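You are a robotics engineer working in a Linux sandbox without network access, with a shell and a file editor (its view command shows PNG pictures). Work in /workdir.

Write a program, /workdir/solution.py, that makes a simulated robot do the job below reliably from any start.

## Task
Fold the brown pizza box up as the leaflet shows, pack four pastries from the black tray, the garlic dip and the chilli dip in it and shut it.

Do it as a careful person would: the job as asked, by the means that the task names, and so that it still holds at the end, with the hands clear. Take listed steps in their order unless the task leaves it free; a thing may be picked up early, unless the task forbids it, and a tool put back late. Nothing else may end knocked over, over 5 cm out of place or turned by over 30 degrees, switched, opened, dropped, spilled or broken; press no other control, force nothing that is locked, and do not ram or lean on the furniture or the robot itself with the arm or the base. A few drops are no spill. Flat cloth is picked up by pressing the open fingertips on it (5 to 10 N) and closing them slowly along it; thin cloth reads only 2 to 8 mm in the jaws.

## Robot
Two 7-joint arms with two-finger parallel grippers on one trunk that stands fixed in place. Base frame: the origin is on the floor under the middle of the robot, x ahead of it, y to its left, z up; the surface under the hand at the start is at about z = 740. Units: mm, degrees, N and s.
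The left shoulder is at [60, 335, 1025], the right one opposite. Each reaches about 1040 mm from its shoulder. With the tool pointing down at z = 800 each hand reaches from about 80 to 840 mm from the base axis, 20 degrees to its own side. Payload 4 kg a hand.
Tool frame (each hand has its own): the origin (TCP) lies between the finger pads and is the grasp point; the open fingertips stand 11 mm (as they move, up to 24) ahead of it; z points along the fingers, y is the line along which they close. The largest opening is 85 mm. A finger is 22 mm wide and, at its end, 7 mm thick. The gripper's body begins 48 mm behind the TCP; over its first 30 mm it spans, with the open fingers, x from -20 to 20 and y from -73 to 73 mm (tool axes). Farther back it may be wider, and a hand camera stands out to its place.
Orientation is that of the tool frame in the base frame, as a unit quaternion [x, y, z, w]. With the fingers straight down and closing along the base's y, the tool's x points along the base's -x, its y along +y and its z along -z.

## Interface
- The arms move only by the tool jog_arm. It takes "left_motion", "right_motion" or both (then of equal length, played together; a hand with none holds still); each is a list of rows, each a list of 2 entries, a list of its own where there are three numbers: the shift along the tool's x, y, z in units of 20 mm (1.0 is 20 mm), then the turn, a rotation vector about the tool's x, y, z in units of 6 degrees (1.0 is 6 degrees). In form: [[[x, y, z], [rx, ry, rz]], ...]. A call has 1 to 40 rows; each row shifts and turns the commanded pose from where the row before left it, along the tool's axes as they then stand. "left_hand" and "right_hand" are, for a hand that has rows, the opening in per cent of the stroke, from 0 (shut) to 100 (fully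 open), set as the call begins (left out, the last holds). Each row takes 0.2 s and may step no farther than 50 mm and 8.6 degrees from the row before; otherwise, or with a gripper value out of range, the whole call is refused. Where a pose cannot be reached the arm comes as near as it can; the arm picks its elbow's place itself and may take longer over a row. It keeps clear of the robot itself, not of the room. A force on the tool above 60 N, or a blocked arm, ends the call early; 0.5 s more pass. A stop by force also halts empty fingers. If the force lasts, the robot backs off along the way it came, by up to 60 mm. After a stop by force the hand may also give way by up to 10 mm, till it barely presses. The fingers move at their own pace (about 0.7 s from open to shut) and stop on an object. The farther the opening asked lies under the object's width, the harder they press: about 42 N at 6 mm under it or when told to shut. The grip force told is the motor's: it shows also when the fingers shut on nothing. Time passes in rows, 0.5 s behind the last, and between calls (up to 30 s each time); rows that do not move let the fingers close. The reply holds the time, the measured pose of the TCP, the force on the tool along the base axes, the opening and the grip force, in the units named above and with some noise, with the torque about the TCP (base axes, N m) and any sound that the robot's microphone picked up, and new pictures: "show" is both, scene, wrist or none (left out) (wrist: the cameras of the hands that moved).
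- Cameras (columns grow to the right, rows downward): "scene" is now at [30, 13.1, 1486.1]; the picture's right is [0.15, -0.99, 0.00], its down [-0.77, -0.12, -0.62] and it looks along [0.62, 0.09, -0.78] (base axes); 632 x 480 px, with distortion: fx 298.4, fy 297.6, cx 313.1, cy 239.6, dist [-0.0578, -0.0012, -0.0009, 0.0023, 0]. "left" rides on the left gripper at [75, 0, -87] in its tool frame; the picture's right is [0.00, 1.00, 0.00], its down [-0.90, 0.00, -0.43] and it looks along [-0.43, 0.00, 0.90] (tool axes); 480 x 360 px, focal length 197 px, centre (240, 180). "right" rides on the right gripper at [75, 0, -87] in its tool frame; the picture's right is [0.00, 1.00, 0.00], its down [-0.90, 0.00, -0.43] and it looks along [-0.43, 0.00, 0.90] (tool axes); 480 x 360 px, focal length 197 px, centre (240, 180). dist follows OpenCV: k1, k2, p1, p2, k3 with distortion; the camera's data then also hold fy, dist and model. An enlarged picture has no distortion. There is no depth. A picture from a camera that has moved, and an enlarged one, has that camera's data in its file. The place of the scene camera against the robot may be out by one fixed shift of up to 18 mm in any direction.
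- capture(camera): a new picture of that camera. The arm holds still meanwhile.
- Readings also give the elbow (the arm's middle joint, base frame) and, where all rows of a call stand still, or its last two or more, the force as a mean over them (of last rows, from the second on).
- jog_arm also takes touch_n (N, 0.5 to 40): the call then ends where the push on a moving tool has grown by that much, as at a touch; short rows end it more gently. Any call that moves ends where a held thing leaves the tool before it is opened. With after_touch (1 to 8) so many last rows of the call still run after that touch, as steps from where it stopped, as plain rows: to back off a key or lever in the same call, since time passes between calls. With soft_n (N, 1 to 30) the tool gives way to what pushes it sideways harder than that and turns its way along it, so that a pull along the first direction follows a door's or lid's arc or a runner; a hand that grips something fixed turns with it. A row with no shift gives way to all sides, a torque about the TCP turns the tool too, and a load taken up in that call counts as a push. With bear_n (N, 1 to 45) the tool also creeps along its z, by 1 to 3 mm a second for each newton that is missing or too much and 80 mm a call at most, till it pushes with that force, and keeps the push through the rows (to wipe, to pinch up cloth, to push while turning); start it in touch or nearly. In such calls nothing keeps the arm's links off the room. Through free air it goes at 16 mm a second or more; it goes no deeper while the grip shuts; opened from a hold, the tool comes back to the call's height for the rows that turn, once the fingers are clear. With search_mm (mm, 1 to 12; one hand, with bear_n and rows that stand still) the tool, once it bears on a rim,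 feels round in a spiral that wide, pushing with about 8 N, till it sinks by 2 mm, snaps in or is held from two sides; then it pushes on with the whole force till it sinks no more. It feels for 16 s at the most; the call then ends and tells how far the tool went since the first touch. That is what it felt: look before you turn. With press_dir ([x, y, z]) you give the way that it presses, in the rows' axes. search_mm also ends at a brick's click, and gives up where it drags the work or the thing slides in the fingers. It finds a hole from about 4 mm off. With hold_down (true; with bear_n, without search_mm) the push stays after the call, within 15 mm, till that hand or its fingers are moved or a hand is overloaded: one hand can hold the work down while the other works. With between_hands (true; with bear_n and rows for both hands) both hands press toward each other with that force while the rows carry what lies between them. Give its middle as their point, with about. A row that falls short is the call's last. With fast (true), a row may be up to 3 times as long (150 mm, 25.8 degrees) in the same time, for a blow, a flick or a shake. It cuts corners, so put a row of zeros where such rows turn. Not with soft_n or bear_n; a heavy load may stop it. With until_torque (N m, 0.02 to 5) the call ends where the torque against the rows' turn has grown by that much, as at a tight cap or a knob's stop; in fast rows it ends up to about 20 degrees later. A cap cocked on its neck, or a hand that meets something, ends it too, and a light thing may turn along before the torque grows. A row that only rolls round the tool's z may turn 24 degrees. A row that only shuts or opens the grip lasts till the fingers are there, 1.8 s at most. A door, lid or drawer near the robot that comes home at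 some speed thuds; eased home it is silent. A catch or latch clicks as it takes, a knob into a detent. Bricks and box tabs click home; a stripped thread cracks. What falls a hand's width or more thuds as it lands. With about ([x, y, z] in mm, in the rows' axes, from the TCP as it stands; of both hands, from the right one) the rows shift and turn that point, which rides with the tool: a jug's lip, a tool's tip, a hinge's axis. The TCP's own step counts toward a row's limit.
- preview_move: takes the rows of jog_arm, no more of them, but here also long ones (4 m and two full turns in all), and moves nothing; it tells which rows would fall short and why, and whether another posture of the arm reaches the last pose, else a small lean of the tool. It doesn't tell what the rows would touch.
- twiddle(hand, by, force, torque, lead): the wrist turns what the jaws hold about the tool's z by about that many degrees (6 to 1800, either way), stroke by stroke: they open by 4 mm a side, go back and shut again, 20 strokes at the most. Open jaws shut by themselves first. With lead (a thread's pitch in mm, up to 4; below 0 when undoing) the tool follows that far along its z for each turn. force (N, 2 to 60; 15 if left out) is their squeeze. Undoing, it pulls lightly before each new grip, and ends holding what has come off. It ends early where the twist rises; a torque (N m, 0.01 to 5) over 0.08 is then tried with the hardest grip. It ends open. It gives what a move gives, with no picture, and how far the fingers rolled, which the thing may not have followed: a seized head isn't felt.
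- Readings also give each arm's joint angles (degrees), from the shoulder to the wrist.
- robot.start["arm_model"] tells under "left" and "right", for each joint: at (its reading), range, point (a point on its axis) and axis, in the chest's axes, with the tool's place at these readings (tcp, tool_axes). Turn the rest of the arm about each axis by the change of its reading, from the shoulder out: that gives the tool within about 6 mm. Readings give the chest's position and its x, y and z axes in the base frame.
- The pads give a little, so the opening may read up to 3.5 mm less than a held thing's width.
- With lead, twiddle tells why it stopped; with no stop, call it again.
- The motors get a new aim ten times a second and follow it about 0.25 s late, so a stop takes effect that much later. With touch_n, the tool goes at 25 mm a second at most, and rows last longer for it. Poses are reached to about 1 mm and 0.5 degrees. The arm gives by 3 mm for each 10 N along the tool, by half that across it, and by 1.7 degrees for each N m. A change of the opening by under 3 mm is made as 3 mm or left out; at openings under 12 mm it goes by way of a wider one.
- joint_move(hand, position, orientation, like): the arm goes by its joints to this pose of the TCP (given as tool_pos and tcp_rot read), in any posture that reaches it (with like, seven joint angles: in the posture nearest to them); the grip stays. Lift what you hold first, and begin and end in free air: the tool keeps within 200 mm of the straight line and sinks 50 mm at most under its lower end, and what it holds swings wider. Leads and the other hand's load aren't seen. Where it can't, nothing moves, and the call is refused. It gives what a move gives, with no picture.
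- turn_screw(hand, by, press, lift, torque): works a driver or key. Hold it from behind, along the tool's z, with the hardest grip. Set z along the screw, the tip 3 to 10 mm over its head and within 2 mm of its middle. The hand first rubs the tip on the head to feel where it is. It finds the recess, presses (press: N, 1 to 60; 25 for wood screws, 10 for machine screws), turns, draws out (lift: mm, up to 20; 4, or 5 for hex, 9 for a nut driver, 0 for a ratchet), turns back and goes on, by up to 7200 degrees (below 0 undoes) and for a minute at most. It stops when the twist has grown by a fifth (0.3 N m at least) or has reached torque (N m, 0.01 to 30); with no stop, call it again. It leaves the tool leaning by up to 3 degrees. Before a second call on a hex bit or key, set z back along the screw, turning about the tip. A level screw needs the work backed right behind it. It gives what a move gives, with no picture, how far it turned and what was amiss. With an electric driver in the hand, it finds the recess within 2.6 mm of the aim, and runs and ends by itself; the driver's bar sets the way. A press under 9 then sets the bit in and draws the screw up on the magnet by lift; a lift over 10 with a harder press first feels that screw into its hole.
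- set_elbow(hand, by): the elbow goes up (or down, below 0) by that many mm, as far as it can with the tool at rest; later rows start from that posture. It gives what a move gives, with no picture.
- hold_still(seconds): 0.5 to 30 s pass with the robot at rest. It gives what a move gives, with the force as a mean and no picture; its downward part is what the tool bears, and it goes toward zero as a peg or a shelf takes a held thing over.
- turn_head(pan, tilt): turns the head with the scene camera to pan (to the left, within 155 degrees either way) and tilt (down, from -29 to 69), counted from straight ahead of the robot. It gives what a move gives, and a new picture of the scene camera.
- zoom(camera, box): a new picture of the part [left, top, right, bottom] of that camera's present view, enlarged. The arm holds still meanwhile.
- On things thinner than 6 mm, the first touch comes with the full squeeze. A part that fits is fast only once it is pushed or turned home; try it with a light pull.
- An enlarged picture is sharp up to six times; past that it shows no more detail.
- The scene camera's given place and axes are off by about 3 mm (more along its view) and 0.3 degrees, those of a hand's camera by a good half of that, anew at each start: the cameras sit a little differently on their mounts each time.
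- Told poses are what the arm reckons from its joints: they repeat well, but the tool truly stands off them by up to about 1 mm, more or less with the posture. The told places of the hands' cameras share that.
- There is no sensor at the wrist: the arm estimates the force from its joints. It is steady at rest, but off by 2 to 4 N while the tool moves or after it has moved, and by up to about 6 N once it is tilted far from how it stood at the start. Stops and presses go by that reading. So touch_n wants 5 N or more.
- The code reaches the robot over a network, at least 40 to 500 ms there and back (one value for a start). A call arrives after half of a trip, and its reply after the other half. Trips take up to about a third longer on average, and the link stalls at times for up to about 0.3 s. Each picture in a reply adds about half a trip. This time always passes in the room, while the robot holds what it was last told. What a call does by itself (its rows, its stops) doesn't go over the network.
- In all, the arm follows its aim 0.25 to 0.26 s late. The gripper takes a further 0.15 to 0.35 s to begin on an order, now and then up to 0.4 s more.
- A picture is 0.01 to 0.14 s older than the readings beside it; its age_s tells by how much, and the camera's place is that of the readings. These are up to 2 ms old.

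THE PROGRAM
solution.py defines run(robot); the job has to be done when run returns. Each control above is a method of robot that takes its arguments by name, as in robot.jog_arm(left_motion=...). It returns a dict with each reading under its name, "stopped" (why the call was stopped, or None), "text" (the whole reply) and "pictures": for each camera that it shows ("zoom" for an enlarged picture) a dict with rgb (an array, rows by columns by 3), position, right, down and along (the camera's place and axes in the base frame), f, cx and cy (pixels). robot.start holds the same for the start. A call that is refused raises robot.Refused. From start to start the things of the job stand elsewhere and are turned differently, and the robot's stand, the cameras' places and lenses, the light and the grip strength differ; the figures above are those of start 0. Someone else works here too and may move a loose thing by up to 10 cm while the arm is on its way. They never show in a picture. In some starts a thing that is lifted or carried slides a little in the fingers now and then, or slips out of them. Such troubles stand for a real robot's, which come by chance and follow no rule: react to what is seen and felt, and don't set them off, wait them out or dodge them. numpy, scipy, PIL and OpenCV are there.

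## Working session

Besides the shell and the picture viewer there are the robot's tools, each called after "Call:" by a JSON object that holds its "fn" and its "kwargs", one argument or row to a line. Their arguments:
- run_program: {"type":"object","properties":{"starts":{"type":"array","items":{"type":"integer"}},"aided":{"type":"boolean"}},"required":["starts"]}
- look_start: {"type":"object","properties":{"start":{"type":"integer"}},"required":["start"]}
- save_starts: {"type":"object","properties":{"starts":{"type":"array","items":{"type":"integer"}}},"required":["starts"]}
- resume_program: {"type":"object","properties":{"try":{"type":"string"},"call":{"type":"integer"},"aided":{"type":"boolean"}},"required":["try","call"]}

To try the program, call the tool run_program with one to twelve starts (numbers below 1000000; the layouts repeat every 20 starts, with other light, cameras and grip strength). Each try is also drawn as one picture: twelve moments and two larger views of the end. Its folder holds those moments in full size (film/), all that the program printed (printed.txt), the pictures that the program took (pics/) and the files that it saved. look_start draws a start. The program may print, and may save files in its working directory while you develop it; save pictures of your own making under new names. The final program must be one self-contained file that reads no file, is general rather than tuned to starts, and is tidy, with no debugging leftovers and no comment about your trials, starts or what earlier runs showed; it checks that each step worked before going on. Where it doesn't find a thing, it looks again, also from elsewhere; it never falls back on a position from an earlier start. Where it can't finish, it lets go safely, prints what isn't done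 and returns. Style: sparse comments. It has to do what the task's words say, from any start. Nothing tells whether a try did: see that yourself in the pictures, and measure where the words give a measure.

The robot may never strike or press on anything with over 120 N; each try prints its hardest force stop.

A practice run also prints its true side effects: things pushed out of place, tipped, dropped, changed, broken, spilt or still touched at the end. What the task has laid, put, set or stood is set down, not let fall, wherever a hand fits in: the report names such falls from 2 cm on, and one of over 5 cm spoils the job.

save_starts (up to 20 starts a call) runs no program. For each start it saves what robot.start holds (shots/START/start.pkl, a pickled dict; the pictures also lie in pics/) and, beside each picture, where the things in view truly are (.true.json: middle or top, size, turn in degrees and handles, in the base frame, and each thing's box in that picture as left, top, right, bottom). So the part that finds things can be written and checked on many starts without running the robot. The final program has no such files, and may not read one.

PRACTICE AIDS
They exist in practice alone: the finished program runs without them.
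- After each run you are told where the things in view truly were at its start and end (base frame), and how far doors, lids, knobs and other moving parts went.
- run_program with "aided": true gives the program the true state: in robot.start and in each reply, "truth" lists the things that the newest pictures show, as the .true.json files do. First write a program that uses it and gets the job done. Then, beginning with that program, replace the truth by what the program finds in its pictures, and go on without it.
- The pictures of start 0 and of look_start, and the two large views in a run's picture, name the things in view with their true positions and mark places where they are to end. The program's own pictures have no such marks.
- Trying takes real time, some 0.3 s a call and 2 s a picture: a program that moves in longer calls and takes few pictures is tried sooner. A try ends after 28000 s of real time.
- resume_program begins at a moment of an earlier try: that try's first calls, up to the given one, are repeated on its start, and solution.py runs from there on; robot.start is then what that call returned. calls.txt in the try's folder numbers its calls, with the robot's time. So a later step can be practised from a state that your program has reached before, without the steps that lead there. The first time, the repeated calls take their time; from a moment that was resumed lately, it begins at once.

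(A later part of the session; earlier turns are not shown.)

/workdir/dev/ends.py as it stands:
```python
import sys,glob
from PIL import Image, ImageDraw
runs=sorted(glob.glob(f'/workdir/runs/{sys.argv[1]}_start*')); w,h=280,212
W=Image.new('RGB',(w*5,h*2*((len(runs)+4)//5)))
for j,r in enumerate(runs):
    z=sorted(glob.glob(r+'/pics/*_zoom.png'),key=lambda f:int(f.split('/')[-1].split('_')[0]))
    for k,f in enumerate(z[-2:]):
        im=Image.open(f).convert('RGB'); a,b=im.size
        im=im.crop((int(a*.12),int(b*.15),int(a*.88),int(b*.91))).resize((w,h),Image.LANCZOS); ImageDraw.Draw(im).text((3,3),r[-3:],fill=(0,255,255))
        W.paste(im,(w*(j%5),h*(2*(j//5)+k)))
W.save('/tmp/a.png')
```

Call:
{"fn": "run_program", "kwargs": {
  "starts": [298,289,288,281,282,284,290,291,293,296],
  "aided": false
}}

```text
start 298: the program ran to its end; ended at 991 s after 383 calls; force stops 0; side effects: none; picture: runs/097_start298/film.png
truly, at the start (base frame, mm): brown pizza box middle [454.0, -78.0, 741.0], turned -5.0 degrees; pastry middle [417.0, 380.0, 755.0], turned 108.0 degrees; brown pizza box inside top [454.0, -76.0, 743.0], turned -5.0 degrees; pastry middle [615.0, 429.0, 755.0], turned 99.0 degrees; pastry middle [549.0, 413.0, 755.0], turned 102.0 degrees; pastry middle [483.0, 396.0, 755.0], turned 105.0 degrees; garlic dip middle [447.0, -390.0, 756.0], turned 115.0 degrees; chilli dip middle [529.0, -352.0, 756.0], turned 115.0 degrees; black tray middle [516.0, 405.0, 745.0], turned 104.0 degrees; brown pizza box right side middle [580.0, -89.0, 741.0], turned to 0.0 degrees (shut 90.0, open 0.0); brown pizza box right front ear middle [570.0, -197.0, 741.0], turned to -0.0 degrees (shut 90.0, open 0.0); brown pizza box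 front wall middle [444.0, -185.0, 741.0], turned to -0.0 degrees (shut 90.0, open 0.0); brown pizza box lid flap middle [482.0, 228.0, 741.0], turned to 0.0 degrees (shut 90.0, open 0.0); brown pizza box wall top middle [441.0, -213.0, 741.0], turned to -0.0 degrees (shut 90.0, open 0.0); brown pizza box inner wall middle [439.0, -242.0, 741.0], turned to -0.0 degrees (shut 90.0, open 0.0); brown pizza box right back ear middle [590.0, 17.0, 741.0], turned to 0.0 degrees (shut 90.0, open 0.0)
truly, at the end (base frame, mm): brown pizza box middle [484.0, -79.0, 741.0], turned 0.0 degrees; pastry middle [431.0, -48.0, 754.0], turned -180.0 degrees; brown pizza box inside top [484.0, -77.0, 743.0], turned 0.0 degrees; pastry middle [432.0, -107.0, 754.0], turned 90.0 degrees; pastry middle [483.0, -108.0, 754.0], turned 89.0 degrees; pastry middle [535.0, -107.0, 754.0], turned 90.0 degrees; brown pizza box wall top middle [484.0, -157.0, 793.0], turned to 84.4 degrees (shut 90.0, open 0.0); white tray middle [488.0, -371.0, 745.0], turned 115.0 degrees; black tray middle [516.0, 405.0, 745.0], turned 104.0 degrees; brown pizza box front wall middle [484.0, -160.0, 767.0], turned to 89.5 degrees (shut 90.0, open 0.0); brown pizza box inner wall middle [484.0, -153.0, 768.0], turned to 94.7 degrees (shut 90.0, open 0.0); brown pizza box lid flap middle [484.0, -149.0, 769.0], turned to 86.5 degrees (shut 90.0, open 0.0); brown pizza box lid middle [484.0, -72.0, 791.0], turned to 93.3 degrees (shut 90.0, open 0.0); brown pizza box right lid wing middle [579.0, -75.0, 772.0], turned to 97.4 degrees (shut 90.0, open 0.0); brown pizza box left lid wing middle [389.0, -74.0, 772.0], turned to 96.2 degrees (shut 90.0, open 0.0); brown pizza box right side middle [586.0, -79.0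, 767.0], turned to 90.0 degrees (shut 90.0, open 0.0)
truly, parts that move: brown pizza box right side turns from 90 (shut) to 0 (open) degrees: 0 at the start, 0 to 156.5 on the way, 90 at the end; brown pizza box right front ear turns from 90 (shut) to 0 (open) degrees: -0 at the start, -64.5 to 147.5 on the way, 89.6 at the end; brown pizza box front wall turns from 90 (shut) to 0 (open) degrees: -0 at the start, -1.9 to 90.5 on the way, 89.5 at the end; brown pizza box lid flap turns from 90 (shut) to 0 (open) degrees: 0 at the start, 0 to 121.6 on the way, 86.5 at the end; brown pizza box wall top turns from 90 (shut) to 0 (open) degrees: -0 at the start, -0.1 to 93.7 on the way, 84.4 at the end; brown pizza box inner wall turns from 90 (shut) to 0 (open) degrees: -0 at the start, -0 to 109.4 on the way, 94.7 at the end; brown pizza box right back ear turns from 90 (shut) to 0 (open) degrees: 0 at the start, -64.5 to 149.3 on the way, 89.5 at the end; brown pizza box back wall turns from 90 (shut) to 0 (open) degrees: -0 at the start, -0.2 to 91 on the way, 87.6 at the end
The box is folded, packed and shut.

start 289: the program ran to its end; ended at 873 s after 380 calls; force stops 0; side effects: none; picture: runs/097_start289/film.png
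truly, at the start (base frame, mm): brown pizza box middle [380.0, 114.0, 741.0], turned -178.0 degrees; pastry middle [503.0, 427.0, 755.0], turned -88.0 degrees; brown pizza box inside top [380.0, 112.0, 743.0], turned -178.0 degrees; pastry middle [299.0, 433.0, 755.0], turned -97.0 degrees; pastry middle [367.0, 431.0, 755.0], turned -94.0 degrees; pastry middle [435.0, 429.0, 755.0], turned -91.0 degrees; garlic dip middle [491.0, -279.0, 756.0], turned -47.0 degrees; chilli dip middle [426.0, -341.0, 756.0], turned -47.0 degrees; brown pizza box back wall middle [384.0, 6.0, 741.0], turned to -0.0 degrees (shut 90.0, open 0.0); brown pizza box lid middle [388.0, -95.0, 741.0], turned to 0.0 degrees (shut 90.0, open 0.0); brown pizza box right back ear middle [257.0, 2.0, 741.0], turned to 0.0 degrees (shut 90.0, open 0.0); brown pizza box left back ear middle [511.0, 12.0, 741.0], turned to 0.0 degrees (shut 90.0, open 0.0); brown pizza box right side middle [253.0, 109.0, 741.0], turned to 0.0 degrees (shut 90.0, open 0.0); brown pizza box right lid wing middle [271.0, -103.0, 741.0], turned to 0.0 degrees (shut 90.0, open 0.0); brown pizza box left side middle [507.0, 118.0, 741.0], turned to 0.0 degrees (shut 90.0, open 0.0); brown pizza box left lid wing middle [504.0, -94.0, 741.0], turned to 0.0 degrees (shut 90.0, open 0.0)
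truly, at the end (base frame, mm): brown pizza box middle [412.0, 126.0, 741.0], turned 179.0 degrees; pastry middle [356.0, 92.0, 754.0], turned -1.0 degrees; brown pizza box inside top [412.0, 124.0, 743.0], turned 179.0 degrees; pastry middle [360.0, 153.0, 754.0], turned -92.0 degrees; pastry middle [412.0, 153.0, 754.0], turned -91.0 degrees; pastry middle [463.0, 151.0, 754.0], turned -91.0 degrees; white tray middle [459.0, -314.0, 745.0], turned -48.0 degrees; brown pizza box wall top middle [413.0, 204.0, 793.0], turned to 86.2 degrees (shut 90.0, open 0.0); black tray middle [401.0, 430.0, 745.0], turned -92.0 degrees; brown pizza box front wall middle [413.0, 208.0, 767.0], turned to 89.4 degrees (shut 90.0, open 0.0); brown pizza box inner wall middle [413.0, 200.0, 768.0], turned to 93.0 degrees (shut 90.0, open 0.0); brown pizza box lid flap middle [413.0, 196.0, 767.0], turned to 85.9 degrees (shut 90.0, open 0.0); brown pizza box lid middle [412.0, 119.0, 791.0], turned to 93.8 degrees (shut 90.0, open 0.0); brown pizza box left lid wing middle [507.0, 120.0, 771.0], turned to 96.4 degrees (shut 90.0, open 0.0); brown pizza box right lid wing middle [317.0, 122.0, 771.0], turned to 94.7 degrees (shut 90.0, open 0.0); brown pizza box right side middle [310.0, 127.0, 767.0], turned to 89.5 degrees (shut 90.0, open 0.0)
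truly, parts that move: brown pizza box back wall turns from 90 (shut) to 0 (open) degrees: -0 at the start, -0.8 to 90.5 on the way, 87.6 at the end; brown pizza box lid turns from 90 (shut) to 0 (open) degrees: 0 at the start, -3 to 93.8 on the way, 93.8 at the end; brown pizza box right back ear turns from 90 (shut) to 0 (open) degrees: 0 at the start, -63 to 146.1 on the way, 89.5 at the end; brown pizza box left back ear turns from 90 (shut) to 0 (open) degrees: 0 at the start, -68 to 144.1 on the way, 89.6 at the end; brown pizza box right side turns from 90 (shut) to 0 (open) degrees: 0 at the start, -5.3 to 156.4 on the way, 89.5 at the end; brown pizza box right lid wing turns from 90 (shut) to 0 (open) degrees: 0 at the start, 0 to 159.9 on the way, 94.7 at the end; brown pizza box left side turns from 90 (shut) to 0 (open) degrees: 0 at the start, 0 to 157.6 on the way, 89 at the end; brown pizza box left lid wing turns from 90 (shut) to 0 (open) degrees: 0 at the start, 0 to 163.1 on the way, 96.4 at the end
The box is folded, packed and shut.

start 288: the program ran to its end; ended at 828 s after 375 calls; force stops 0; side effects: none; picture: runs/097_start288/film.png
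truly, at the start (base frame, mm): brown pizza box middle [461.0, 86.0, 741.0], turned -178.0 degrees; pastry middle [567.0, 383.0, 755.0], turned -85.0 degrees; brown pizza box inside top [461.0, 84.0, 743.0], turned -178.0 degrees; pastry middle [635.0, 388.0, 755.0], turned -82.0 degrees; pastry middle [431.0, 373.0, 755.0], turned -91.0 degrees; pastry middle [499.0, 378.0, 755.0], turned -88.0 degrees; garlic dip middle [662.0, -343.0, 756.0], turned -107.0 degrees; chilli dip middle [576.0, -318.0, 756.0], turned -107.0 degrees; brown pizza box lid middle [467.0, -123.0, 741.0], turned to 0.0 degrees (shut 90.0, open 0.0); brown pizza box inner wall middle [457.0, 250.0, 741.0], turned to -0.0 degrees (shut 90.0, open 0.0); brown pizza box wall top middle [458.0, 222.0, 741.0], turned to -0.0 degrees (shut 90.0, open 0.0); brown pizza box back wall middle [464.0, -21.0, 741.0], turned to -0.0 degrees (shut 90.0, open 0.0); brown pizza box front wall middle [458.0, 193.0, 741.0], turned to -0.0 degrees (shut 90.0, open 0.0); brown pizza box right lid wing middle [351.0, -130.0, 741.0], turned to 0.0 degrees (shut 90.0, open 0.0); brown pizza box lid flap middle [470.0, -221.0, 741.0], turned to 0.0 degrees (shut 90.0, open 0.0); black tray middle [533.0, 380.0, 745.0], turned -86.0 degrees
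truly, at the end (base frame, mm): brown pizza box middle [482.0, 92.0, 741.0], turned -180.0 degrees; pastry middle [429.0, 61.0, 754.0], turned 180.0 degrees; brown pizza box inside top [482.0, 91.0, 743.0], turned -180.0 degrees; pastry middle [431.0, 120.0, 754.0], turned -90.0 degrees; pastry middle [481.0, 121.0, 754.0], turned -91.0 degrees; pastry middle [534.0, 120.0, 754.0], turned -89.0 degrees; brown pizza box wall top middle [482.0, 171.0, 793.0], turned to 82.7 degrees (shut 90.0, open 0.0); black tray middle [533.0, 380.0, 745.0], turned -86.0 degrees; brown pizza box front wall middle [482.0, 174.0, 767.0], turned to 89.5 degrees (shut 90.0, open 0.0); brown pizza box inner wall middle [482.0, 167.0, 768.0], turned to 96.4 degrees (shut 90.0, open 0.0); brown pizza box lid flap middle [482.0, 164.0, 766.0], turned to 88.4 degrees (shut 90.0, open 0.0); white tray middle [619.0, -330.0, 745.0], turned -107.0 degrees; brown pizza box lid middle [482.0, 88.0, 790.0], turned to 91.9 degrees (shut 90.0, open 0.0); brown pizza box left lid wing middle [578.0, 90.0, 770.0], turned to 95.4 degrees (shut 90.0, open 0.0); brown pizza box right lid wing middle [387.0, 90.0, 770.0], turned to 95.4 degrees (shut 90.0, open 0.0); brown pizza box left side middle [584.0, 92.0, 767.0], turned to 89.4 degrees (shut 90.0, open 0.0)
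truly, parts that move: brown pizza box lid turns from 90 (shut) to 0 (open) degrees: 0 at the start, -0.8 to 91.9 on the way, 91.9 at the end; brown pizza box inner wall turns from 90 (shut) to 0 (open) degrees: -0 at the start, -0 to 109.2 on the way, 96.4 at the end; brown pizza box wall top turns from 90 (shut) to 0 (open) degrees: -0 at the start, -0.2 to 92.8 on the way, 82.7 at the end; brown pizza box back wall turns from 90 (shut) to 0 (open) degrees: -0 at the start, -0.1 to 90.7 on the way, 90.3 at the end; brown pizza box front wall turns from 90 (shut) to 0 (open) degrees: -0 at the start, -1.8 to 90.5 on the way, 89.5 at the end; brown pizza box right lid wing turns from 90 (shut) to 0 (open) degrees: 0 at the start, 0 to 161 on the way, 95.4 at the end; brown pizza box lid flap turns from 90 (shut) to 0 (open) degrees: 0 at the start, -0.1 to 120.3 on the way, 88.4 at the end; brown pizza box right back ear turns from 90 (shut) to 0 (open) degrees: 0 at the start, -63.7 to 147.2 on the way, 89.8 at the end
The box is folded, packed and shut.

start 281: the program ran to its end; ended at 845 s after 376 calls; force stops 0; side effects: none; picture: runs/097_start281/film.png
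truly, at the start (base frame, mm): brown pizza box middle [455.0, -43.0, 741.0], turned -179.0 degrees; pastry middle [435.0, 349.0, 755.0], turned -111.0 degrees; brown pizza box inside top [455.0, -45.0, 743.0], turned -179.0 degrees; pastry middle [631.0, 294.0, 755.0], turned -102.0 degrees; pastry middle [566.0, 312.0, 755.0], turned -105.0 degrees; pastry middle [500.0, 330.0, 755.0], turned -108.0 degrees; garlic dip middle [498.0, -478.0, 756.0], turned 131.0 degrees; chilli dip middle [566.0, -419.0, 756.0], turned 131.0 degrees; brown pizza box left back ear middle [584.0, -149.0, 741.0], turned to 0.0 degrees (shut 90.0, open 0.0); brown pizza box back wall middle [457.0, -151.0, 741.0], turned to -0.0 degrees (shut 90.0, open 0.0); brown pizza box left side middle [583.0, -42.0, 741.0], turned to 0.0 degrees (shut 90.0, open 0.0); box leaflet middle [742.0, -74.0, 873.0], turned -84.0 degrees; brown pizza box left lid wing middle [574.0, -254.0, 741.0], turned to 0.0 degrees (shut 90.0, open 0.0); brown pizza box lid middle [458.0, -253.0, 741.0], turned to 0.0 degrees (shut 90.0, open 0.0); black tray middle [533.0, 321.0, 745.0], turned -106.0 degrees; brown pizza box inner wall middle [454.0, 121.0, 741.0], turned to -0.0 degrees (shut 90.0, open 0.0)
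truly, at the end (base frame, mm): brown pizza box middle [458.0, -36.0, 741.0], turned -179.0 degrees; pastry middle [404.0, -69.0, 754.0], turned -179.0 degrees; brown pizza box inside top [458.0, -38.0, 743.0], turned -179.0 degrees; pastry middle [406.0, -11.0, 754.0], turned -90.0 degrees; pastry middle [456.0, -7.0, 754.0], turned -88.0 degrees; pastry middle [507.0, -9.0, 754.0], turned -88.0 degrees; white tray middle [532.0, -449.0, 745.0], turned 131.0 degrees; brown pizza box wall top middle [456.0, 42.0, 793.0], turned to 82.7 degrees (shut 90.0, open 0.0); brown pizza box front wall middle [456.0, 45.0, 767.0], turned to 89.5 degrees (shut 90.0, open 0.0); brown pizza box inner wall middle [457.0, 38.0, 768.0], turned to 96.4 degrees (shut 90.0, open 0.0); brown pizza box lid flap middle [457.0, 35.0, 765.0], turned to 88.0 degrees (shut 90.0, open 0.0); black tray middle [533.0, 321.0, 745.0], turned -106.0 degrees; brown pizza box lid middle [458.0, -41.0, 789.0], turned to 92.3 degrees (shut 90.0, open 0.0); brown pizza box left lid wing middle [553.0, -37.0, 770.0], turned to 97.2 degrees (shut 90.0, open 0.0); brown pizza box right lid wing middle [364.0, -41.0, 770.0], turned to 96.7 degrees (shut 90.0, open 0.0); brown pizza box left side middle [560.0, -34.0, 767.0], turned to 89.9 degrees (shut 90.0, open 0.0)
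truly, parts that move: brown pizza box left back ear turns from 90 (shut) to 0 (open) degrees: 0 at the start, -64.9 to 148.6 on the way, 89.8 at the end; brown pizza box back wall turns from 90 (shut) to 0 (open) degrees: -0 at the start, -0.2 to 91 on the way, 90.2 at the end; brown pizza box left side turns from 90 (shut) to 0 (open) degrees: 0 at the start, 0 to 156.6 on the way, 89.9 at the end; brown pizza box left lid wing turns from 90 (shut) to 0 (open) degrees: 0 at the start, -0.3 to 163.8 on the way, 97.2 at the end; brown pizza box lid turns from 90 (shut) to 0 (open) degrees: 0 at the start, -0.8 to 92.3 on the way, 92.3 at the end; brown pizza box inner wall turns from 90 (shut) to 0 (open) degrees: -0 at the start, -0 to 109.5 on the way, 96.4 at the end; brown pizza box right back ear turns from 90 (shut) to 0 (open) degrees: 0 at the start, -58.8 to 145.9 on the way, 89.8 at the end; brown pizza box left front ear turns from 90 (shut) to 0 (open) degrees: -0 at the start, -64.9 to 147.8 on the way, 89.6 at the end
The box is folded, packed and shut.

start 282: the program ran to its end; ended at 914 s after 379 calls; force stops 0; side effects: none; picture: runs/097_start282/film.png
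truly, at the start (base frame, mm): brown pizza box middle [448.0, -27.0, 741.0], turned -180.0 degrees; pastry middle [636.0, 313.0, 755.0], turned -76.0 degrees; brown pizza box inside top [448.0, -28.0, 743.0], turned -180.0 degrees; pastry middle [569.0, 300.0, 755.0], turned -79.0 degrees; pastry middle [502.0, 288.0, 755.0], turned -82.0 degrees; pastry middle [435.0, 276.0, 755.0], turned -85.0 degrees; garlic dip middle [561.0, -423.0, 756.0], turned 97.0 degrees; chilli dip middle [650.0, -411.0, 756.0], turned 97.0 degrees; brown pizza box left back ear middle [576.0, -133.0, 741.0], turned to 0.0 degrees (shut 90.0, open 0.0); brown pizza box back wall middle [449.0, -134.0, 741.0], turned to -0.0 degrees (shut 90.0, open 0.0); brown pizza box left lid wing middle [566.0, -239.0, 741.0], turned to 0.0 degrees (shut 90.0, open 0.0); brown pizza box lid middle [449.0, -236.0, 741.0], turned to 0.0 degrees (shut 90.0, open 0.0); brown pizza box left side middle [576.0, -26.0, 741.0], turned to 0.0 degrees (shut 90.0, open 0.0); brown pizza box lid flap middle [449.0, -333.0, 741.0], turned to 0.0 degrees (shut 90.0, open 0.0); brown pizza box right back ear middle [322.0, -134.0, 741.0], turned to 0.0 degrees (shut 90.0, open 0.0); brown pizza box right lid wing middle [332.0, -240.0, 741.0], turned to 0.0 degrees (shut 90.0, open 0.0)
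truly, at the end (base frame, mm): brown pizza box middle [477.0, -42.0, 741.0], turned -180.0 degrees; pastry middle [422.0, -76.0, 754.0], turned 0.0 degrees; brown pizza box inside top [477.0, -43.0, 743.0], turned -180.0 degrees; pastry middle [424.0, -17.0, 754.0], turned -91.0 degrees; pastry middle [475.0, -15.0, 754.0], turned -90.0 degrees; pastry middle [527.0, -14.0, 754.0], turned -90.0 degrees; brown pizza box wall top middle [476.0, 37.0, 793.0], turned to 85.8 degrees (shut 90.0, open 0.0); brown pizza box front wall middle [476.0, 40.0, 767.0], turned to 89.4 degrees (shut 90.0, open 0.0); brown pizza box inner wall middle [476.0, 33.0, 768.0], turned to 93.4 degrees (shut 90.0, open 0.0); brown pizza box lid flap middle [476.0, 30.0, 767.0], turned to 88.9 degrees (shut 90.0, open 0.0); white tray middle [606.0, -418.0, 745.0], turned 97.0 degrees; black tray middle [535.0, 294.0, 745.0], turned -80.0 degrees; brown pizza box lid middle [477.0, -46.0, 790.0], turned to 91.4 degrees (shut 90.0, open 0.0); brown pizza box left lid wing middle [571.0, -43.0, 771.0], turned to 98.2 degrees (shut 90.0, open 0.0); brown pizza box right lid wing middle [381.0, -44.0, 771.0], turned to 92.6 degrees (shut 90.0, open 0.0); brown pizza box right side middle [375.0, -42.0, 767.0], turned to 89.4 degrees (shut 90.0, open 0.0)
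truly, parts that move: brown pizza box left back ear turns from 90 (shut) to 0 (open) degrees: 0 at the start, -68.1 to 144.9 on the way, 89.8 at the end; brown pizza box back wall turns from 90 (shut) to 0 (open) degrees: -0 at the start, -0.3 to 90.5 on the way, 90.3 at the end; brown pizza box left lid wing turns from 90 (shut) to 0 (open) degrees: 0 at the start, 0 to 165.5 on the way, 98.2 at the end; brown pizza box lid turns from 90 (shut) to 0 (open) degrees: 0 at the start, -1.2 to 91.4 on the way, 91.4 at the end; brown pizza box left side turns from 90 (shut) to 0 (open) degrees: 0 at the start, 0 to 157.6 on the way, 89.3 at the end; brown pizza box lid flap turns from 90 (shut) to 0 (open) degrees: 0 at the start, 0 to 118.1 on the way, 88.9 at the end; brown pizza box right back ear turns from 90 (shut) to 0 (open) degrees: 0 at the start, -52.6 to 147 on the way, 89.8 at the end; brown pizza box right lid wing turns from 90 (shut) to 0 (open) degrees: 0 at the start, -0.3 to 156.3 on the way, 92.6 at the end
The box is folded, packed and shut.

start 284: the program ran to its end; ended at 898 s after 386 calls; force stops 0; side effects: none; picture: runs/097_start284/film.png
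truly, at the start (base frame, mm): brown pizza box middle [380.0, 108.0, 741.0], turned 177.0 degrees; pastry middle [428.0, 487.0, 755.0], turned 165.0 degrees; brown pizza box inside top [380.0, 106.0, 743.0], turned 177.0 degrees; pastry middle [443.0, 554.0, 755.0], turned 162.0 degrees; pastry middle [413.0, 421.0, 755.0], turned 168.0 degrees; pastry middle [398.0, 355.0, 755.0], turned 171.0 degrees; garlic dip middle [468.0, -324.0, 756.0], turned -17.0 degrees; chilli dip middle [442.0, -410.0, 756.0], turned -17.0 degrees; brown pizza box back wall middle [375.0, 0.0, 741.0], turned to -0.0 degrees (shut 90.0, open 0.0); black tray middle [421.0, 454.0, 745.0], turned 167.0 degrees; brown pizza box lid middle [370.0, -102.0, 741.0], turned to 0.0 degrees (shut 90.0, open 0.0); brown pizza box left back ear middle [502.0, -5.0, 741.0], turned to 0.0 degrees (shut 90.0, open 0.0); brown pizza box right back ear middle [248.0, 7.0, 741.0], turned to 0.0 degrees (shut 90.0, open 0.0); brown pizza box left lid wing middle [486.0, -110.0, 741.0], turned to 0.0 degrees (shut 90.0, open 0.0); brown pizza box right lid wing middle [253.0, -99.0, 741.0], turned to 0.0 degrees (shut 90.0, open 0.0); brown pizza box left side middle [507.0, 102.0, 741.0], turned to 0.0 degrees (shut 90.0, open 0.0)
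truly, at the end (base frame, mm): brown pizza box middle [476.0, 133.0, 741.0], turned 180.0 degrees; pastry middle [419.0, 103.0, 754.0], turned 178.0 degrees; brown pizza box inside top [476.0, 131.0, 743.0], turned 180.0 degrees; pastry middle [423.0, 158.0, 754.0], turned -91.0 degrees; pastry middle [474.0, 160.0, 754.0], turned -92.0 degrees; pastry middle [526.0, 157.0, 754.0], turned -91.0 degrees; brown pizza box wall top middle [476.0, 211.0, 793.0], turned to 85.6 degrees (shut 90.0, open 0.0); white tray middle [455.0, -368.0, 745.0], turned -17.0 degrees; brown pizza box front wall middle [476.0, 215.0, 767.0], turned to 89.4 degrees (shut 90.0, open 0.0); brown pizza box inner wall middle [476.0, 208.0, 768.0], turned to 93.6 degrees (shut 90.0, open 0.0); brown pizza box lid flap middle [476.0, 204.0, 765.0], turned to 87.9 degrees (shut 90.0, open 0.0); black tray middle [421.0, 454.0, 745.0], turned 167.0 degrees; brown pizza box lid middle [476.0, 128.0, 789.0], turned to 92.3 degrees (shut 90.0, open 0.0); brown pizza box left lid wing middle [570.0, 130.0, 770.0], turned to 97.7 degrees (shut 90.0, open 0.0); brown pizza box right lid wing middle [380.0, 131.0, 770.0], turned to 94.8 degrees (shut 90.0, open 0.0); brown pizza box left side middle [577.0, 132.0, 767.0], turned to 89.5 degrees (shut 90.0, open 0.0)
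truly, parts that move: brown pizza box back wall turns from 90 (shut) to 0 (open) degrees: -0 at the start, -0 to 90.6 on the way, 90.1 at the end; brown pizza box lid turns from 90 (shut) to 0 (open) degrees: 0 at the start, -1.7 to 92.3 on the way, 92.3 at the end; brown pizza box left back ear turns from 90 (shut) to 0 (open) degrees: 0 at the start, -66.7 to 146 on the way, 89.6 at the end; brown pizza box right back ear turns from 90 (shut) to 0 (open) degrees: 0 at the start, -60.9 to 147.6 on the way, 89.7 at the end; brown pizza box left lid wing turns from 90 (shut) to 0 (open) degrees: 0 at the start, 0 to 164.9 on the way, 97.7 at the end; brown pizza box right lid wing turns from 90 (shut) to 0 (open) degrees: 0 at the start, 0 to 159.7 on the way, 94.8 at the end; brown pizza box left side turns from 90 (shut) to 0 (open) degrees: 0 at the start, 0 to 157.2 on the way, 89.5 at the end; brown pizza box right side turns from 90 (shut) to 0 (open) degrees: -0 at the start, -5.7 to 155.4 on the way, 89.7 at the end
The box is folded, packed and shut.

start 290: the program ran to its end; ended at 982 s after 380 calls; force stops 0; side effects: none; picture: runs/097_start290/film.png
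truly, at the start (base frame, mm): brown pizza box middle [476.0, 63.0, 741.0], turned -176.0 degrees; pastry middle [526.0, 404.0, 755.0], turned -58.0 degrees; brown pizza box inside top [476.0, 62.0, 743.0], turned -176.0 degrees; pastry middle [584.0, 439.0, 755.0], turned -55.0 degrees; pastry middle [468.0, 369.0, 755.0], turned -61.0 degrees; pastry middle [410.0, 333.0, 755.0], turned -64.0 degrees; garlic dip middle [479.0, -394.0, 756.0], turned 71.0 degrees; chilli dip middle [564.0, -424.0, 756.0], turned 71.0 degrees; black tray middle [497.0, 386.0, 745.0], turned -59.0 degrees; brown pizza box right back ear middle [358.0, -53.0, 741.0], turned to 0.0 degrees (shut 90.0, open 0.0); brown pizza box inner wall middle [464.0, 227.0, 741.0], turned to -0.0 degrees (shut 90.0, open 0.0); brown pizza box right side middle [349.0, 54.0, 741.0], turned to 0.0 degrees (shut 90.0, open 0.0); brown pizza box back wall middle [484.0, -44.0, 741.0], turned to -0.0 degrees (shut 90.0, open 0.0); brown pizza box right lid wing middle [376.0, -157.0, 741.0], turned to 0.0 degrees (shut 90.0, open 0.0); brown pizza box wall top middle [466.0, 199.0, 741.0], turned to -0.0 degrees (shut 90.0, open 0.0); brown pizza box lid middle [492.0, -145.0, 741.0], turned to 0.0 degrees (shut 90.0, open 0.0)
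truly, at the end (base frame, mm): brown pizza box middle [484.0, 49.0, 741.0], turned -179.0 degrees; pastry middle [427.0, 15.0, 754.0], turned 0.0 degrees; brown pizza box inside top [484.0, 47.0, 743.0], turned -179.0 degrees; pastry middle [432.0, 74.0, 754.0], turned -89.0 degrees; pastry middle [482.0, 77.0, 754.0], turned -89.0 degrees; pastry middle [535.0, 76.0, 754.0], turned 91.0 degrees; white tray middle [521.0, -409.0, 745.0], turned 71.0 degrees; brown pizza box wall top middle [483.0, 127.0, 793.0], turned to 87.6 degrees (shut 90.0, open 0.0); brown pizza box front wall middle [483.0, 131.0, 767.0], turned to 89.4 degrees (shut 90.0, open 0.0); brown pizza box inner wall middle [483.0, 123.0, 768.0], turned to 91.6 degrees (shut 90.0, open 0.0); brown pizza box lid flap middle [483.0, 120.0, 766.0], turned to 88.0 degrees (shut 90.0, open 0.0); black tray middle [497.0, 386.0, 745.0], turned -59.0 degrees; brown pizza box lid middle [484.0, 44.0, 790.0], turned to 92.2 degrees (shut 90.0, open 0.0); brown pizza box left lid wing middle [579.0, 48.0, 770.0], turned to 95.9 degrees (shut 90.0, open 0.0); brown pizza box right lid wing middle [389.0, 44.0, 770.0], turned to 96.2 degrees (shut 90.0, open 0.0); brown pizza box left side middle [586.0, 51.0, 767.0], turned to 89.5 degrees (shut 90.0, open 0.0)
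truly, parts that move: brown pizza box right back ear turns from 90 (shut) to 0 (open) degrees: 0 at the start, -61 to 145.9 on the way, 89.6 at the end; brown pizza box inner wall turns from 90 (shut) to 0 (open) degrees: -0 at the start, -0 to 109.5 on the way, 91.6 at the end; brown pizza box right side turns from 90 (shut) to 0 (open) degrees: 0 at the start, 0 to 155.4 on the way, 89.4 at the end; brown pizza box back wall turns from 90 (shut) to 0 (open) degrees: -0 at the start, -0 to 90.6 on the way, 89.9 at the end; brown pizza box right lid wing turns from 90 (shut) to 0 (open) degrees: 0 at the start, 0 to 162.1 on the way, 96.2 at the end; brown pizza box wall top turns from 90 (shut) to 0 (open) degrees: -0 at the start, -0.3 to 97.1 on the way, 87.6 at the end; brown pizza box lid turns from 90 (shut) to 0 (open) degrees: 0 at the start, -0.9 to 92.2 on the way, 92.2 at the end; brown pizza box right front ear turns from 90 (shut) to 0 (open) degrees: -0 at the start, -61.1 to 151.8 on the way, 89.6 at the end
The box is folded, packed and shut.

start 291: the program ran to its end; ended at 895 s after 378 calls; force stops 0; side effects: none; picture: runs/097_start291/film.png
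truly, at the start (base frame, mm): brown pizza box middle [572.0, -33.0, 741.0], turned -180.0 degrees; pastry middle [529.0, 268.0, 755.0], turned -83.0 degrees; brown pizza box inside top [572.0, -35.0, 743.0], turned -180.0 degrees; pastry middle [729.0, 308.0, 755.0], turned -74.0 degrees; pastry middle [596.0, 281.0, 755.0], turned -80.0 degrees; pastry middle [662.0, 295.0, 755.0], turned -77.0 degrees; garlic dip middle [500.0, -458.0, 756.0], turned 68.0 degrees; chilli dip middle [584.0, -491.0, 756.0], turned 68.0 degrees; brown pizza box right back ear middle [446.0, -141.0, 741.0], turned to 0.0 degrees (shut 90.0, open 0.0); brown pizza box right side middle [445.0, -34.0, 741.0], turned to 0.0 degrees (shut 90.0, open 0.0); black tray middle [629.0, 288.0, 745.0], turned -78.0 degrees; brown pizza box inner wall middle [571.0, 131.0, 741.0], turned to -0.0 degrees (shut 90.0, open 0.0); brown pizza box right lid wing middle [457.0, -247.0, 741.0], turned to 0.0 degrees (shut 90.0, open 0.0); brown pizza box back wall middle [573.0, -140.0, 741.0], turned to -0.0 degrees (shut 90.0, open 0.0); brown pizza box wall top middle [571.0, 103.0, 741.0], turned to -0.0 degrees (shut 90.0, open 0.0); brown pizza box right front ear middle [444.0, 73.0, 741.0], turned to -0.0 degrees (shut 90.0, open 0.0)
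truly, at the end (base frame, mm): brown pizza box middle [552.0, -24.0, 741.0], turned -179.0 degrees; pastry middle [495.0, -57.0, 754.0], turned 1.0 degrees; brown pizza box inside top [552.0, -25.0, 743.0], turned -179.0 degrees; pastry middle [499.0, 1.0, 754.0], turned -89.0 degrees; pastry middle [548.0, 4.0, 754.0], turned -89.0 degrees; pastry middle [601.0, 4.0, 754.0], turned -89.0 degrees; white tray middle [542.0, -475.0, 745.0], turned 68.0 degrees; brown pizza box wall top middle [551.0, 55.0, 793.0], turned to 86.8 degrees (shut 90.0, open 0.0); brown pizza box front wall middle [551.0, 58.0, 767.0], turned to 89.4 degrees (shut 90.0, open 0.0); brown pizza box inner wall middle [551.0, 51.0, 768.0], turned to 92.4 degrees (shut 90.0, open 0.0); brown pizza box lid flap middle [551.0, 47.0, 765.0], turned to 85.5 degrees (shut 90.0, open 0.0); black tray middle [629.0, 288.0, 745.0], turned -78.0 degrees; brown pizza box lid middle [552.0, -30.0, 789.0], turned to 94.3 degrees (shut 90.0, open 0.0); brown pizza box right side middle [451.0, -25.0, 767.0], turned to 89.8 degrees (shut 90.0, open 0.0); brown pizza box right lid wing middle [458.0, -29.0, 770.0], turned to 96.5 degrees (shut 90.0, open 0.0); brown pizza box left lid wing middle [647.0, -27.0, 770.0], turned to 97.5 degrees (shut 90.0, open 0.0)
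truly, parts that move: brown pizza box right back ear turns from 90 (shut) to 0 (open) degrees: 0 at the start, -58.4 to 149 on the way, 89.5 at the end; brown pizza box right side turns from 90 (shut) to 0 (open) degrees: 0 at the start, 0 to 154.7 on the way, 89.8 at the end; brown pizza box inner wall turns from 90 (shut) to 0 (open) degrees: -0 at the start, -0 to 109 on the way, 92.4 at the end; brown pizza box right lid wing turns from 90 (shut) to 0 (open) degrees: 0 at the start, 0 to 163.2 on the way, 96.5 at the end; brown pizza box back wall turns from 90 (shut) to 0 (open) degrees: -0 at the start, -0 to 90.9 on the way, 88.2 at the end; brown pizza box wall top turns from 90 (shut) to 0 (open) degrees: -0 at the start, -0 to 97.2 on the way, 86.8 at the end; brown pizza box right front ear turns from 90 (shut) to 0 (open) degrees: -0 at the start, -58.5 to 144.6 on the way, 89.6 at the end; brown pizza box lid turns from 90 (shut) to 0 (open) degrees: 0 at the start, -2 to 94.3 on the way, 94.3 at the end
The box is folded, packed and shut.

start 293: the program ran to its end; ended at 932 s after 385 calls; force stops 0; side effects: none; picture: runs/097_start293/film.png
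truly, at the start (base frame, mm): brown pizza box middle [447.0, -62.0, 741.0], turned 163.0 degrees; pastry middle [597.0, 275.0, 755.0], turned 93.0 degrees; brown pizza box inside top [446.0, -63.0, 743.0], turned 163.0 degrees; pastry middle [664.0, 282.0, 755.0], turned 90.0 degrees; pastry middle [461.0, 263.0, 755.0], turned 99.0 degrees; pastry middle [529.0, 269.0, 755.0], turned 96.0 degrees; garlic dip middle [526.0, -519.0, 756.0], turned -115.0 degrees; chilli dip middle [444.0, -482.0, 756.0], turned -115.0 degrees; brown pizza box back wall middle [415.0, -164.0, 741.0], turned to -0.0 degrees (shut 90.0, open 0.0); black tray middle [563.0, 272.0, 745.0], turned 95.0 degrees; brown pizza box lid middle [385.0, -262.0, 741.0], turned to -0.0 degrees (shut 90.0, open 0.0); brown pizza box left back ear middle [536.0, -201.0, 741.0], turned to 0.0 degrees (shut 90.0, open 0.0); brown pizza box left lid wing middle [495.0, -299.0, 741.0], turned to 0.0 degrees (shut 90.0, open 0.0); brown pizza box right back ear middle [294.0, -126.0, 741.0], turned to 0.0 degrees (shut 90.0, open 0.0); brown pizza box inner wall middle [496.0, 95.0, 741.0], turned to -0.0 degrees (shut 90.0, open 0.0); brown pizza box right lid wing middle [272.0, -230.0, 741.0], turned to 0.0 degrees (shut 90.0, open 0.0)
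truly, at the end (base frame, mm): brown pizza box middle [488.0, -52.0, 741.0], turned -179.0 degrees; pastry middle [435.0, -82.0, 754.0], turned -179.0 degrees; brown pizza box inside top [488.0, -53.0, 743.0], turned -179.0 degrees; pastry middle [436.0, -27.0, 754.0], turned 90.0 degrees; pastry middle [484.0, -23.0, 754.0], turned 91.0 degrees; pastry middle [539.0, -23.0, 754.0], turned 91.0 degrees; white tray middle [485.0, -501.0, 745.0], turned -115.0 degrees; brown pizza box wall top middle [486.0, 27.0, 793.0], turned to 88.9 degrees (shut 90.0, open 0.0); brown pizza box front wall middle [486.0, 30.0, 767.0], turned to 89.4 degrees (shut 90.0, open 0.0); brown pizza box inner wall middle [486.0, 23.0, 768.0], turned to 90.3 degrees (shut 90.0, open 0.0); brown pizza box lid flap middle [486.0, 19.0, 767.0], turned to 85.7 degrees (shut 90.0, open 0.0); black tray middle [563.0, 272.0, 745.0], turned 95.0 degrees; brown pizza box lid middle [488.0, -59.0, 790.0], turned to 94.1 degrees (shut 90.0, open 0.0); brown pizza box left lid wing middle [582.0, -54.0, 771.0], turned to 97.5 degrees (shut 90.0, open 0.0); brown pizza box left side middle [589.0, -50.0, 767.0], turned to 89.8 degrees (shut 90.0, open 0.0); brown pizza box right lid wing middle [393.0, -58.0, 771.0], turned to 96.9 degrees (shut 90.0, open 0.0)
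truly, parts that move: brown pizza box back wall turns from 90 (shut) to 0 (open) degrees: -0 at the start, -0.5 to 91 on the way, 87.7 at the end; brown pizza box lid turns from 90 (shut) to 0 (open) degrees: -0 at the start, -0.7 to 94.1 on the way, 94.1 at the end; brown pizza box left back ear turns from 90 (shut) to 0 (open) degrees: 0 at the start, -65.7 to 150.2 on the way, 89.5 at the end; brown pizza box left lid wing turns from 90 (shut) to 0 (open) degrees: 0 at the start, -0.2 to 164.1 on the way, 97.5 at the end; brown pizza box right back ear turns from 90 (shut) to 0 (open) degrees: 0 at the start, -65.3 to 147.7 on the way, 89.5 at the end; brown pizza box inner wall turns from 90 (shut) to 0 (open) degrees: -0 at the start, -0 to 109.3 on the way, 90.3 at the end; brown pizza box right lid wing turns from 90 (shut) to 0 (open) degrees: 0 at the start, 0 to 163.6 on the way, 96.9 at the end; brown pizza box left side turns from 90 (shut) to 0 (open) degrees: 0 at the start, 0 to 156.9 on the way, 89.8 at the end
The box is folded, packed and shut.

start 296: the program ran to its end; ended at 883 s after 386 calls; force stops 0; side effects: none; picture: runs/097_start296/film.png
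truly, at the start (base frame, mm): brown pizza box middle [566.0, 49.0, 741.0], turned 146.0 degrees; pastry middle [598.0, 335.0, 755.0], turned -103.0 degrees; brown pizza box inside top [565.0, 48.0, 743.0], turned 146.0 degrees; pastry middle [664.0, 319.0, 755.0], turned -100.0 degrees; pastry middle [532.0, 351.0, 755.0], turned -106.0 degrees; pastry middle [466.0, 368.0, 755.0], turned -109.0 degrees; garlic dip middle [638.0, -383.0, 756.0], turned 58.0 degrees; chilli dip middle [714.0, -431.0, 756.0], turned 58.0 degrees; brown pizza box left lid wing middle [543.0, -192.0, 741.0], turned to 0.0 degrees (shut 90.0, open 0.0); brown pizza box lid middle [448.0, -124.0, 741.0], turned to -0.0 degrees (shut 90.0, open 0.0); brown pizza box left back ear middle [611.0, -111.0, 741.0], turned to 0.0 degrees (shut 90.0, open 0.0); brown pizza box back wall middle [506.0, -40.0, 741.0], turned to -0.0 degrees (shut 90.0, open 0.0); brown pizza box lid flap middle [393.0, -204.0, 741.0], turned to 0.0 degrees (shut 90.0, open 0.0); brown pizza box right lid wing middle [350.0, -61.0, 741.0], turned to 0.0 degrees (shut 90.0, open 0.0); brown pizza box left side middle [671.0, -23.0, 741.0], turned to 0.0 degrees (shut 90.0, open 0.0); brown pizza box right front ear middle [522.0, 209.0, 741.0], turned to -0.0 degrees (shut 90.0, open 0.0)
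truly, at the end (base frame, mm): brown pizza box middle [559.0, 40.0, 741.0], turned -178.0 degrees; pastry middle [504.0, 6.0, 754.0], turned -179.0 degrees; brown pizza box inside top [559.0, 38.0, 743.0], turned -178.0 degrees; pastry middle [502.0, 65.0, 754.0], turned -89.0 degrees; pastry middle [555.0, 68.0, 754.0], turned -88.0 degrees; pastry middle [608.0, 67.0, 754.0], turned -89.0 degrees; brown pizza box wall top middle [556.0, 118.0, 793.0], turned to 85.6 degrees (shut 90.0, open 0.0); black tray middle [565.0, 343.0, 745.0], turned -104.0 degrees; brown pizza box front wall middle [555.0, 122.0, 767.0], turned to 89.5 degrees (shut 90.0, open 0.0); white tray middle [676.0, -407.0, 745.0], turned 58.0 degrees; brown pizza box inner wall middle [556.0, 115.0, 768.0], turned to 93.6 degrees (shut 90.0, open 0.0); brown pizza box lid flap middle [556.0, 110.0, 766.0], turned to 85.4 degrees (shut 90.0, open 0.0); brown pizza box lid middle [559.0, 33.0, 790.0], turned to 94.4 degrees (shut 90.0, open 0.0); brown pizza box left lid wing middle [653.0, 39.0, 770.0], turned to 98.4 degrees (shut 90.0, open 0.0); brown pizza box right lid wing middle [464.0, 32.0, 770.0], turned to 97.2 degrees (shut 90.0, open 0.0); brown pizza box left side middle [660.0, 44.0, 767.0], turned to 89.6 degrees (shut 90.0, open 0.0)
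truly, parts that move: brown pizza box left lid wing turns from 90 (shut) to 0 (open) degrees: 0 at the start, -0.5 to 166.1 on the way, 98.4 at the end; brown pizza box lid turns from 90 (shut) to 0 (open) degrees: -0 at the start, -0.9 to 94.4 on the way, 94.4 at the end; brown pizza box left back ear turns from 90 (shut) to 0 (open) degrees: 0 at the start, -41.6 to 145.3 on the way, 89.7 at the end; brown pizza box back wall turns from 90 (shut) to 0 (open) degrees: -0 at the start, -0 to 90.6 on the way, 87.7 at the end; brown pizza box lid flap turns from 90 (shut) to 0 (open) degrees: 0 at the start, 0 to 109.4 on the way, 85.4 at the end; brown pizza box right lid wing turns from 90 (shut) to 0 (open) degrees: 0 at the start, 0 to 164.1 on the way, 97.2 at the end; brown pizza box left side turns from 90 (shut) to 0 (open) degrees: 0 at the start, 0 to 149.9 on the way, 89.6 at the end; brown pizza box right front ear turns from 90 (shut) to 0 (open) degrees: -0 at the start, -65.6 to 148.1 on the way, 89.6 at the end
The box is folded, packed and shut.
```

```bash
cd /workdir; python3 dev/ends.py 097; for r in runs/097_start*; do cmp -s solution.py $r/solution.py && s=same || s=DIFFERENT; echo "$r $s calls=$(wc -l < $r/calls.txt) hold_still_in_packing=$(awk '$2>600' $r/calls.txt | grep -c hold_still) captures=$(grep -c capture $r/calls.txt) wristpics=$(ls $r/pics | grep -c -E '(left|right).png') printed=$(cat $r/printed.txt)"; done; awk 'length>120' solution.py | wc -l; grep -n -E "open\(|pickle|truth|print\(|^import|^from" solution.py; grep -n "#" solution.py
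```

```text
runs/097_start281 same calls=376 hold_still_in_packing=0 captures=8 wristpics=29 printed=The box is folded, packed and shut.
runs/097_start282 same calls=379 hold_still_in_packing=1 captures=8 wristpics=29 printed=The box is folded, packed and shut.
runs/097_start284 same calls=386 hold_still_in_packing=0 captures=8 wristpics=29 printed=The box is folded, packed and shut.
runs/097_start288 same calls=375 hold_still_in_packing=0 captures=8 wristpics=29 printed=The box is folded, packed and shut.
runs/097_start289 same calls=380 hold_still_in_packing=1 captures=8 wristpics=29 printed=The box is folded, packed and shut.
runs/097_start290 same calls=380 hold_still_in_packing=2 captures=8 wristpics=29 printed=The box is folded, packed and shut.
runs/097_start291 same calls=378 hold_still_in_packing=1 captures=8 wristpics=28 printed=The box is folded, packed and shut.
runs/097_start293 same calls=385 hold_still_in_packing=2 captures=8 wristpics=29 printed=The box is folded, packed and shut.
runs/097_start296 same calls=386 hold_still_in_packing=1 captures=8 wristpics=28 printed=The box is folded, packed and shut.
runs/097_start298 same calls=383 hold_still_in_packing=2 captures=8 wristpics=29 printed=The box is folded, packed and shut.
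0
2:import contextlib
3:import functools
4:import itertools
6:import cv2
7:import numpy as np
8:from scipy.spatial.transform import Rotation
1745:            print(f"Could not {name}: {problem}. Not done: {'; '.join(name for name, _ in steps[done:])}.")
1747:    print('The box is folded, packed and shut.')
12:PLATE = 163.  # The front edge of the robot's own plate, which is level with the table.
58:# A tool pose is [x, y, z, azimuth of the hand's camera, lean of the wrist to +x, to +y].
391:# A thing on the table is [x, y, heading, how it lies]; one on its side is rolled a quarter turn about its heading.
736:# What must be clear of other things while the walls are folded, and while the lid is: card and fingers.
741:# Kind, x, y and the hand's azimuth in the box.
873:        # Upright sides yield by some degrees until the front wall locks them.
1192:            # Half a roll first: with the rim bent, the inner wall comes down on the ears without pushing them in.
1301:            # The crease is broken first: lifted by its end, the card might give at the lid's crease instead.
1381:            # The flap stays short of square: pressing on the front wall, it keeps the lid shut.
1660:                # An empty hand must not come down on what it has lost.
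```

View /tmp/a.png

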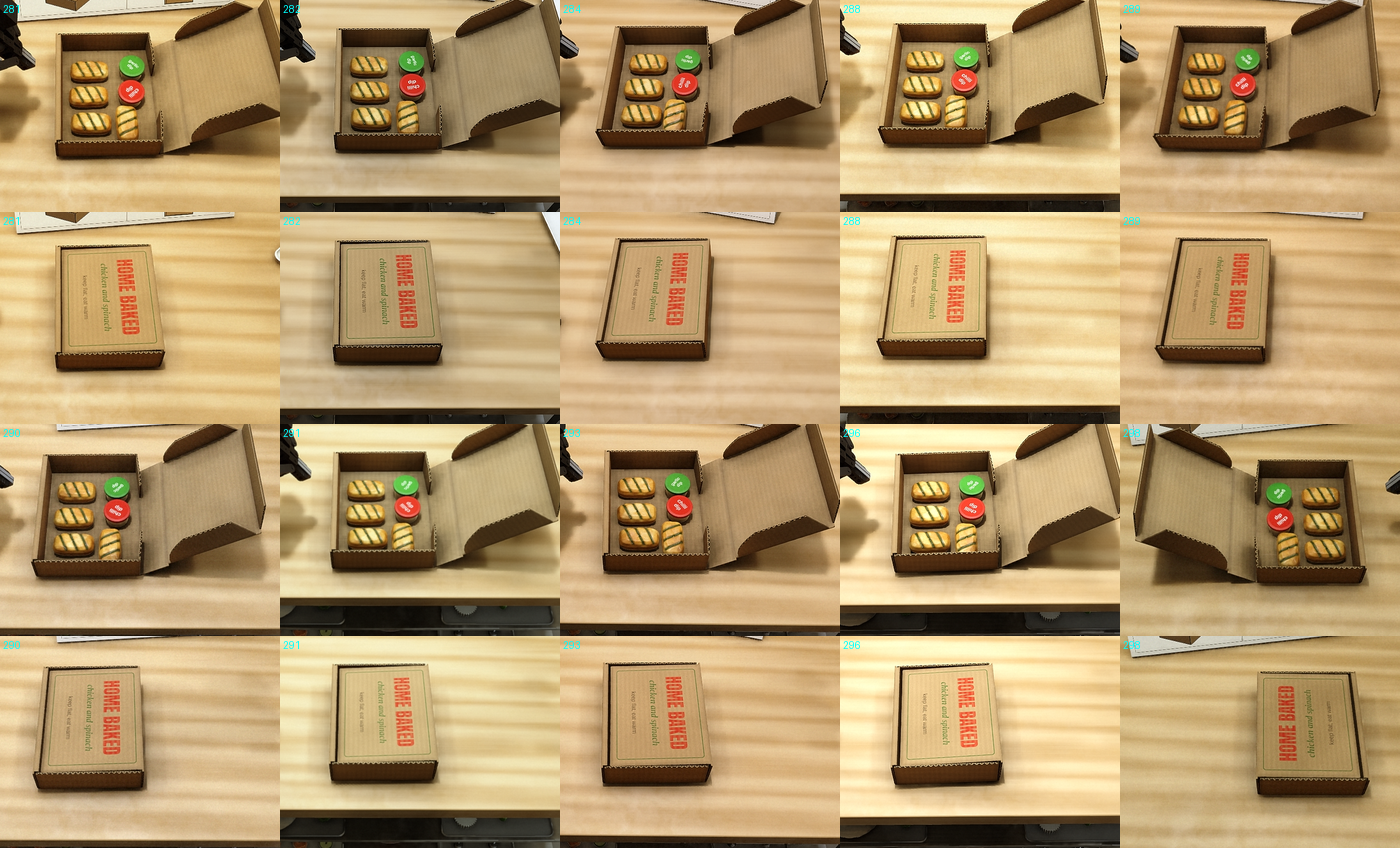

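```bash
cd /workdir; for r in runs/097_start*; do echo -n "${r: -3}: "; awk '{print $NF}' $r/calls.txt | awk '/capture/{c=1} c&&/hold_still/{n++} END{printf "waits after first grip=%d  ", n}'; echo "zooms=$(grep -c zoom $r/calls.txt) waits=$(grep -c hold_still $r/calls.txt)"; done
```

```text
281: waits after first grip=0  zooms=56 waits=14
282: waits after first grip=0  zooms=56 waits=14
284: waits after first grip=0  zooms=60 waits=14
288: waits after first grip=0  zooms=55 waits=14
289: waits after first grip=0  zooms=57 waits=14
290: waits after first grip=0  zooms=58 waits=14
291: waits after first grip=0  zooms=57 waits=14
293: waits after first grip=0  zooms=58 waits=14
296: waits after first grip=0  zooms=59 waits=14
298: waits after first grip=0  zooms=57 waits=14
```

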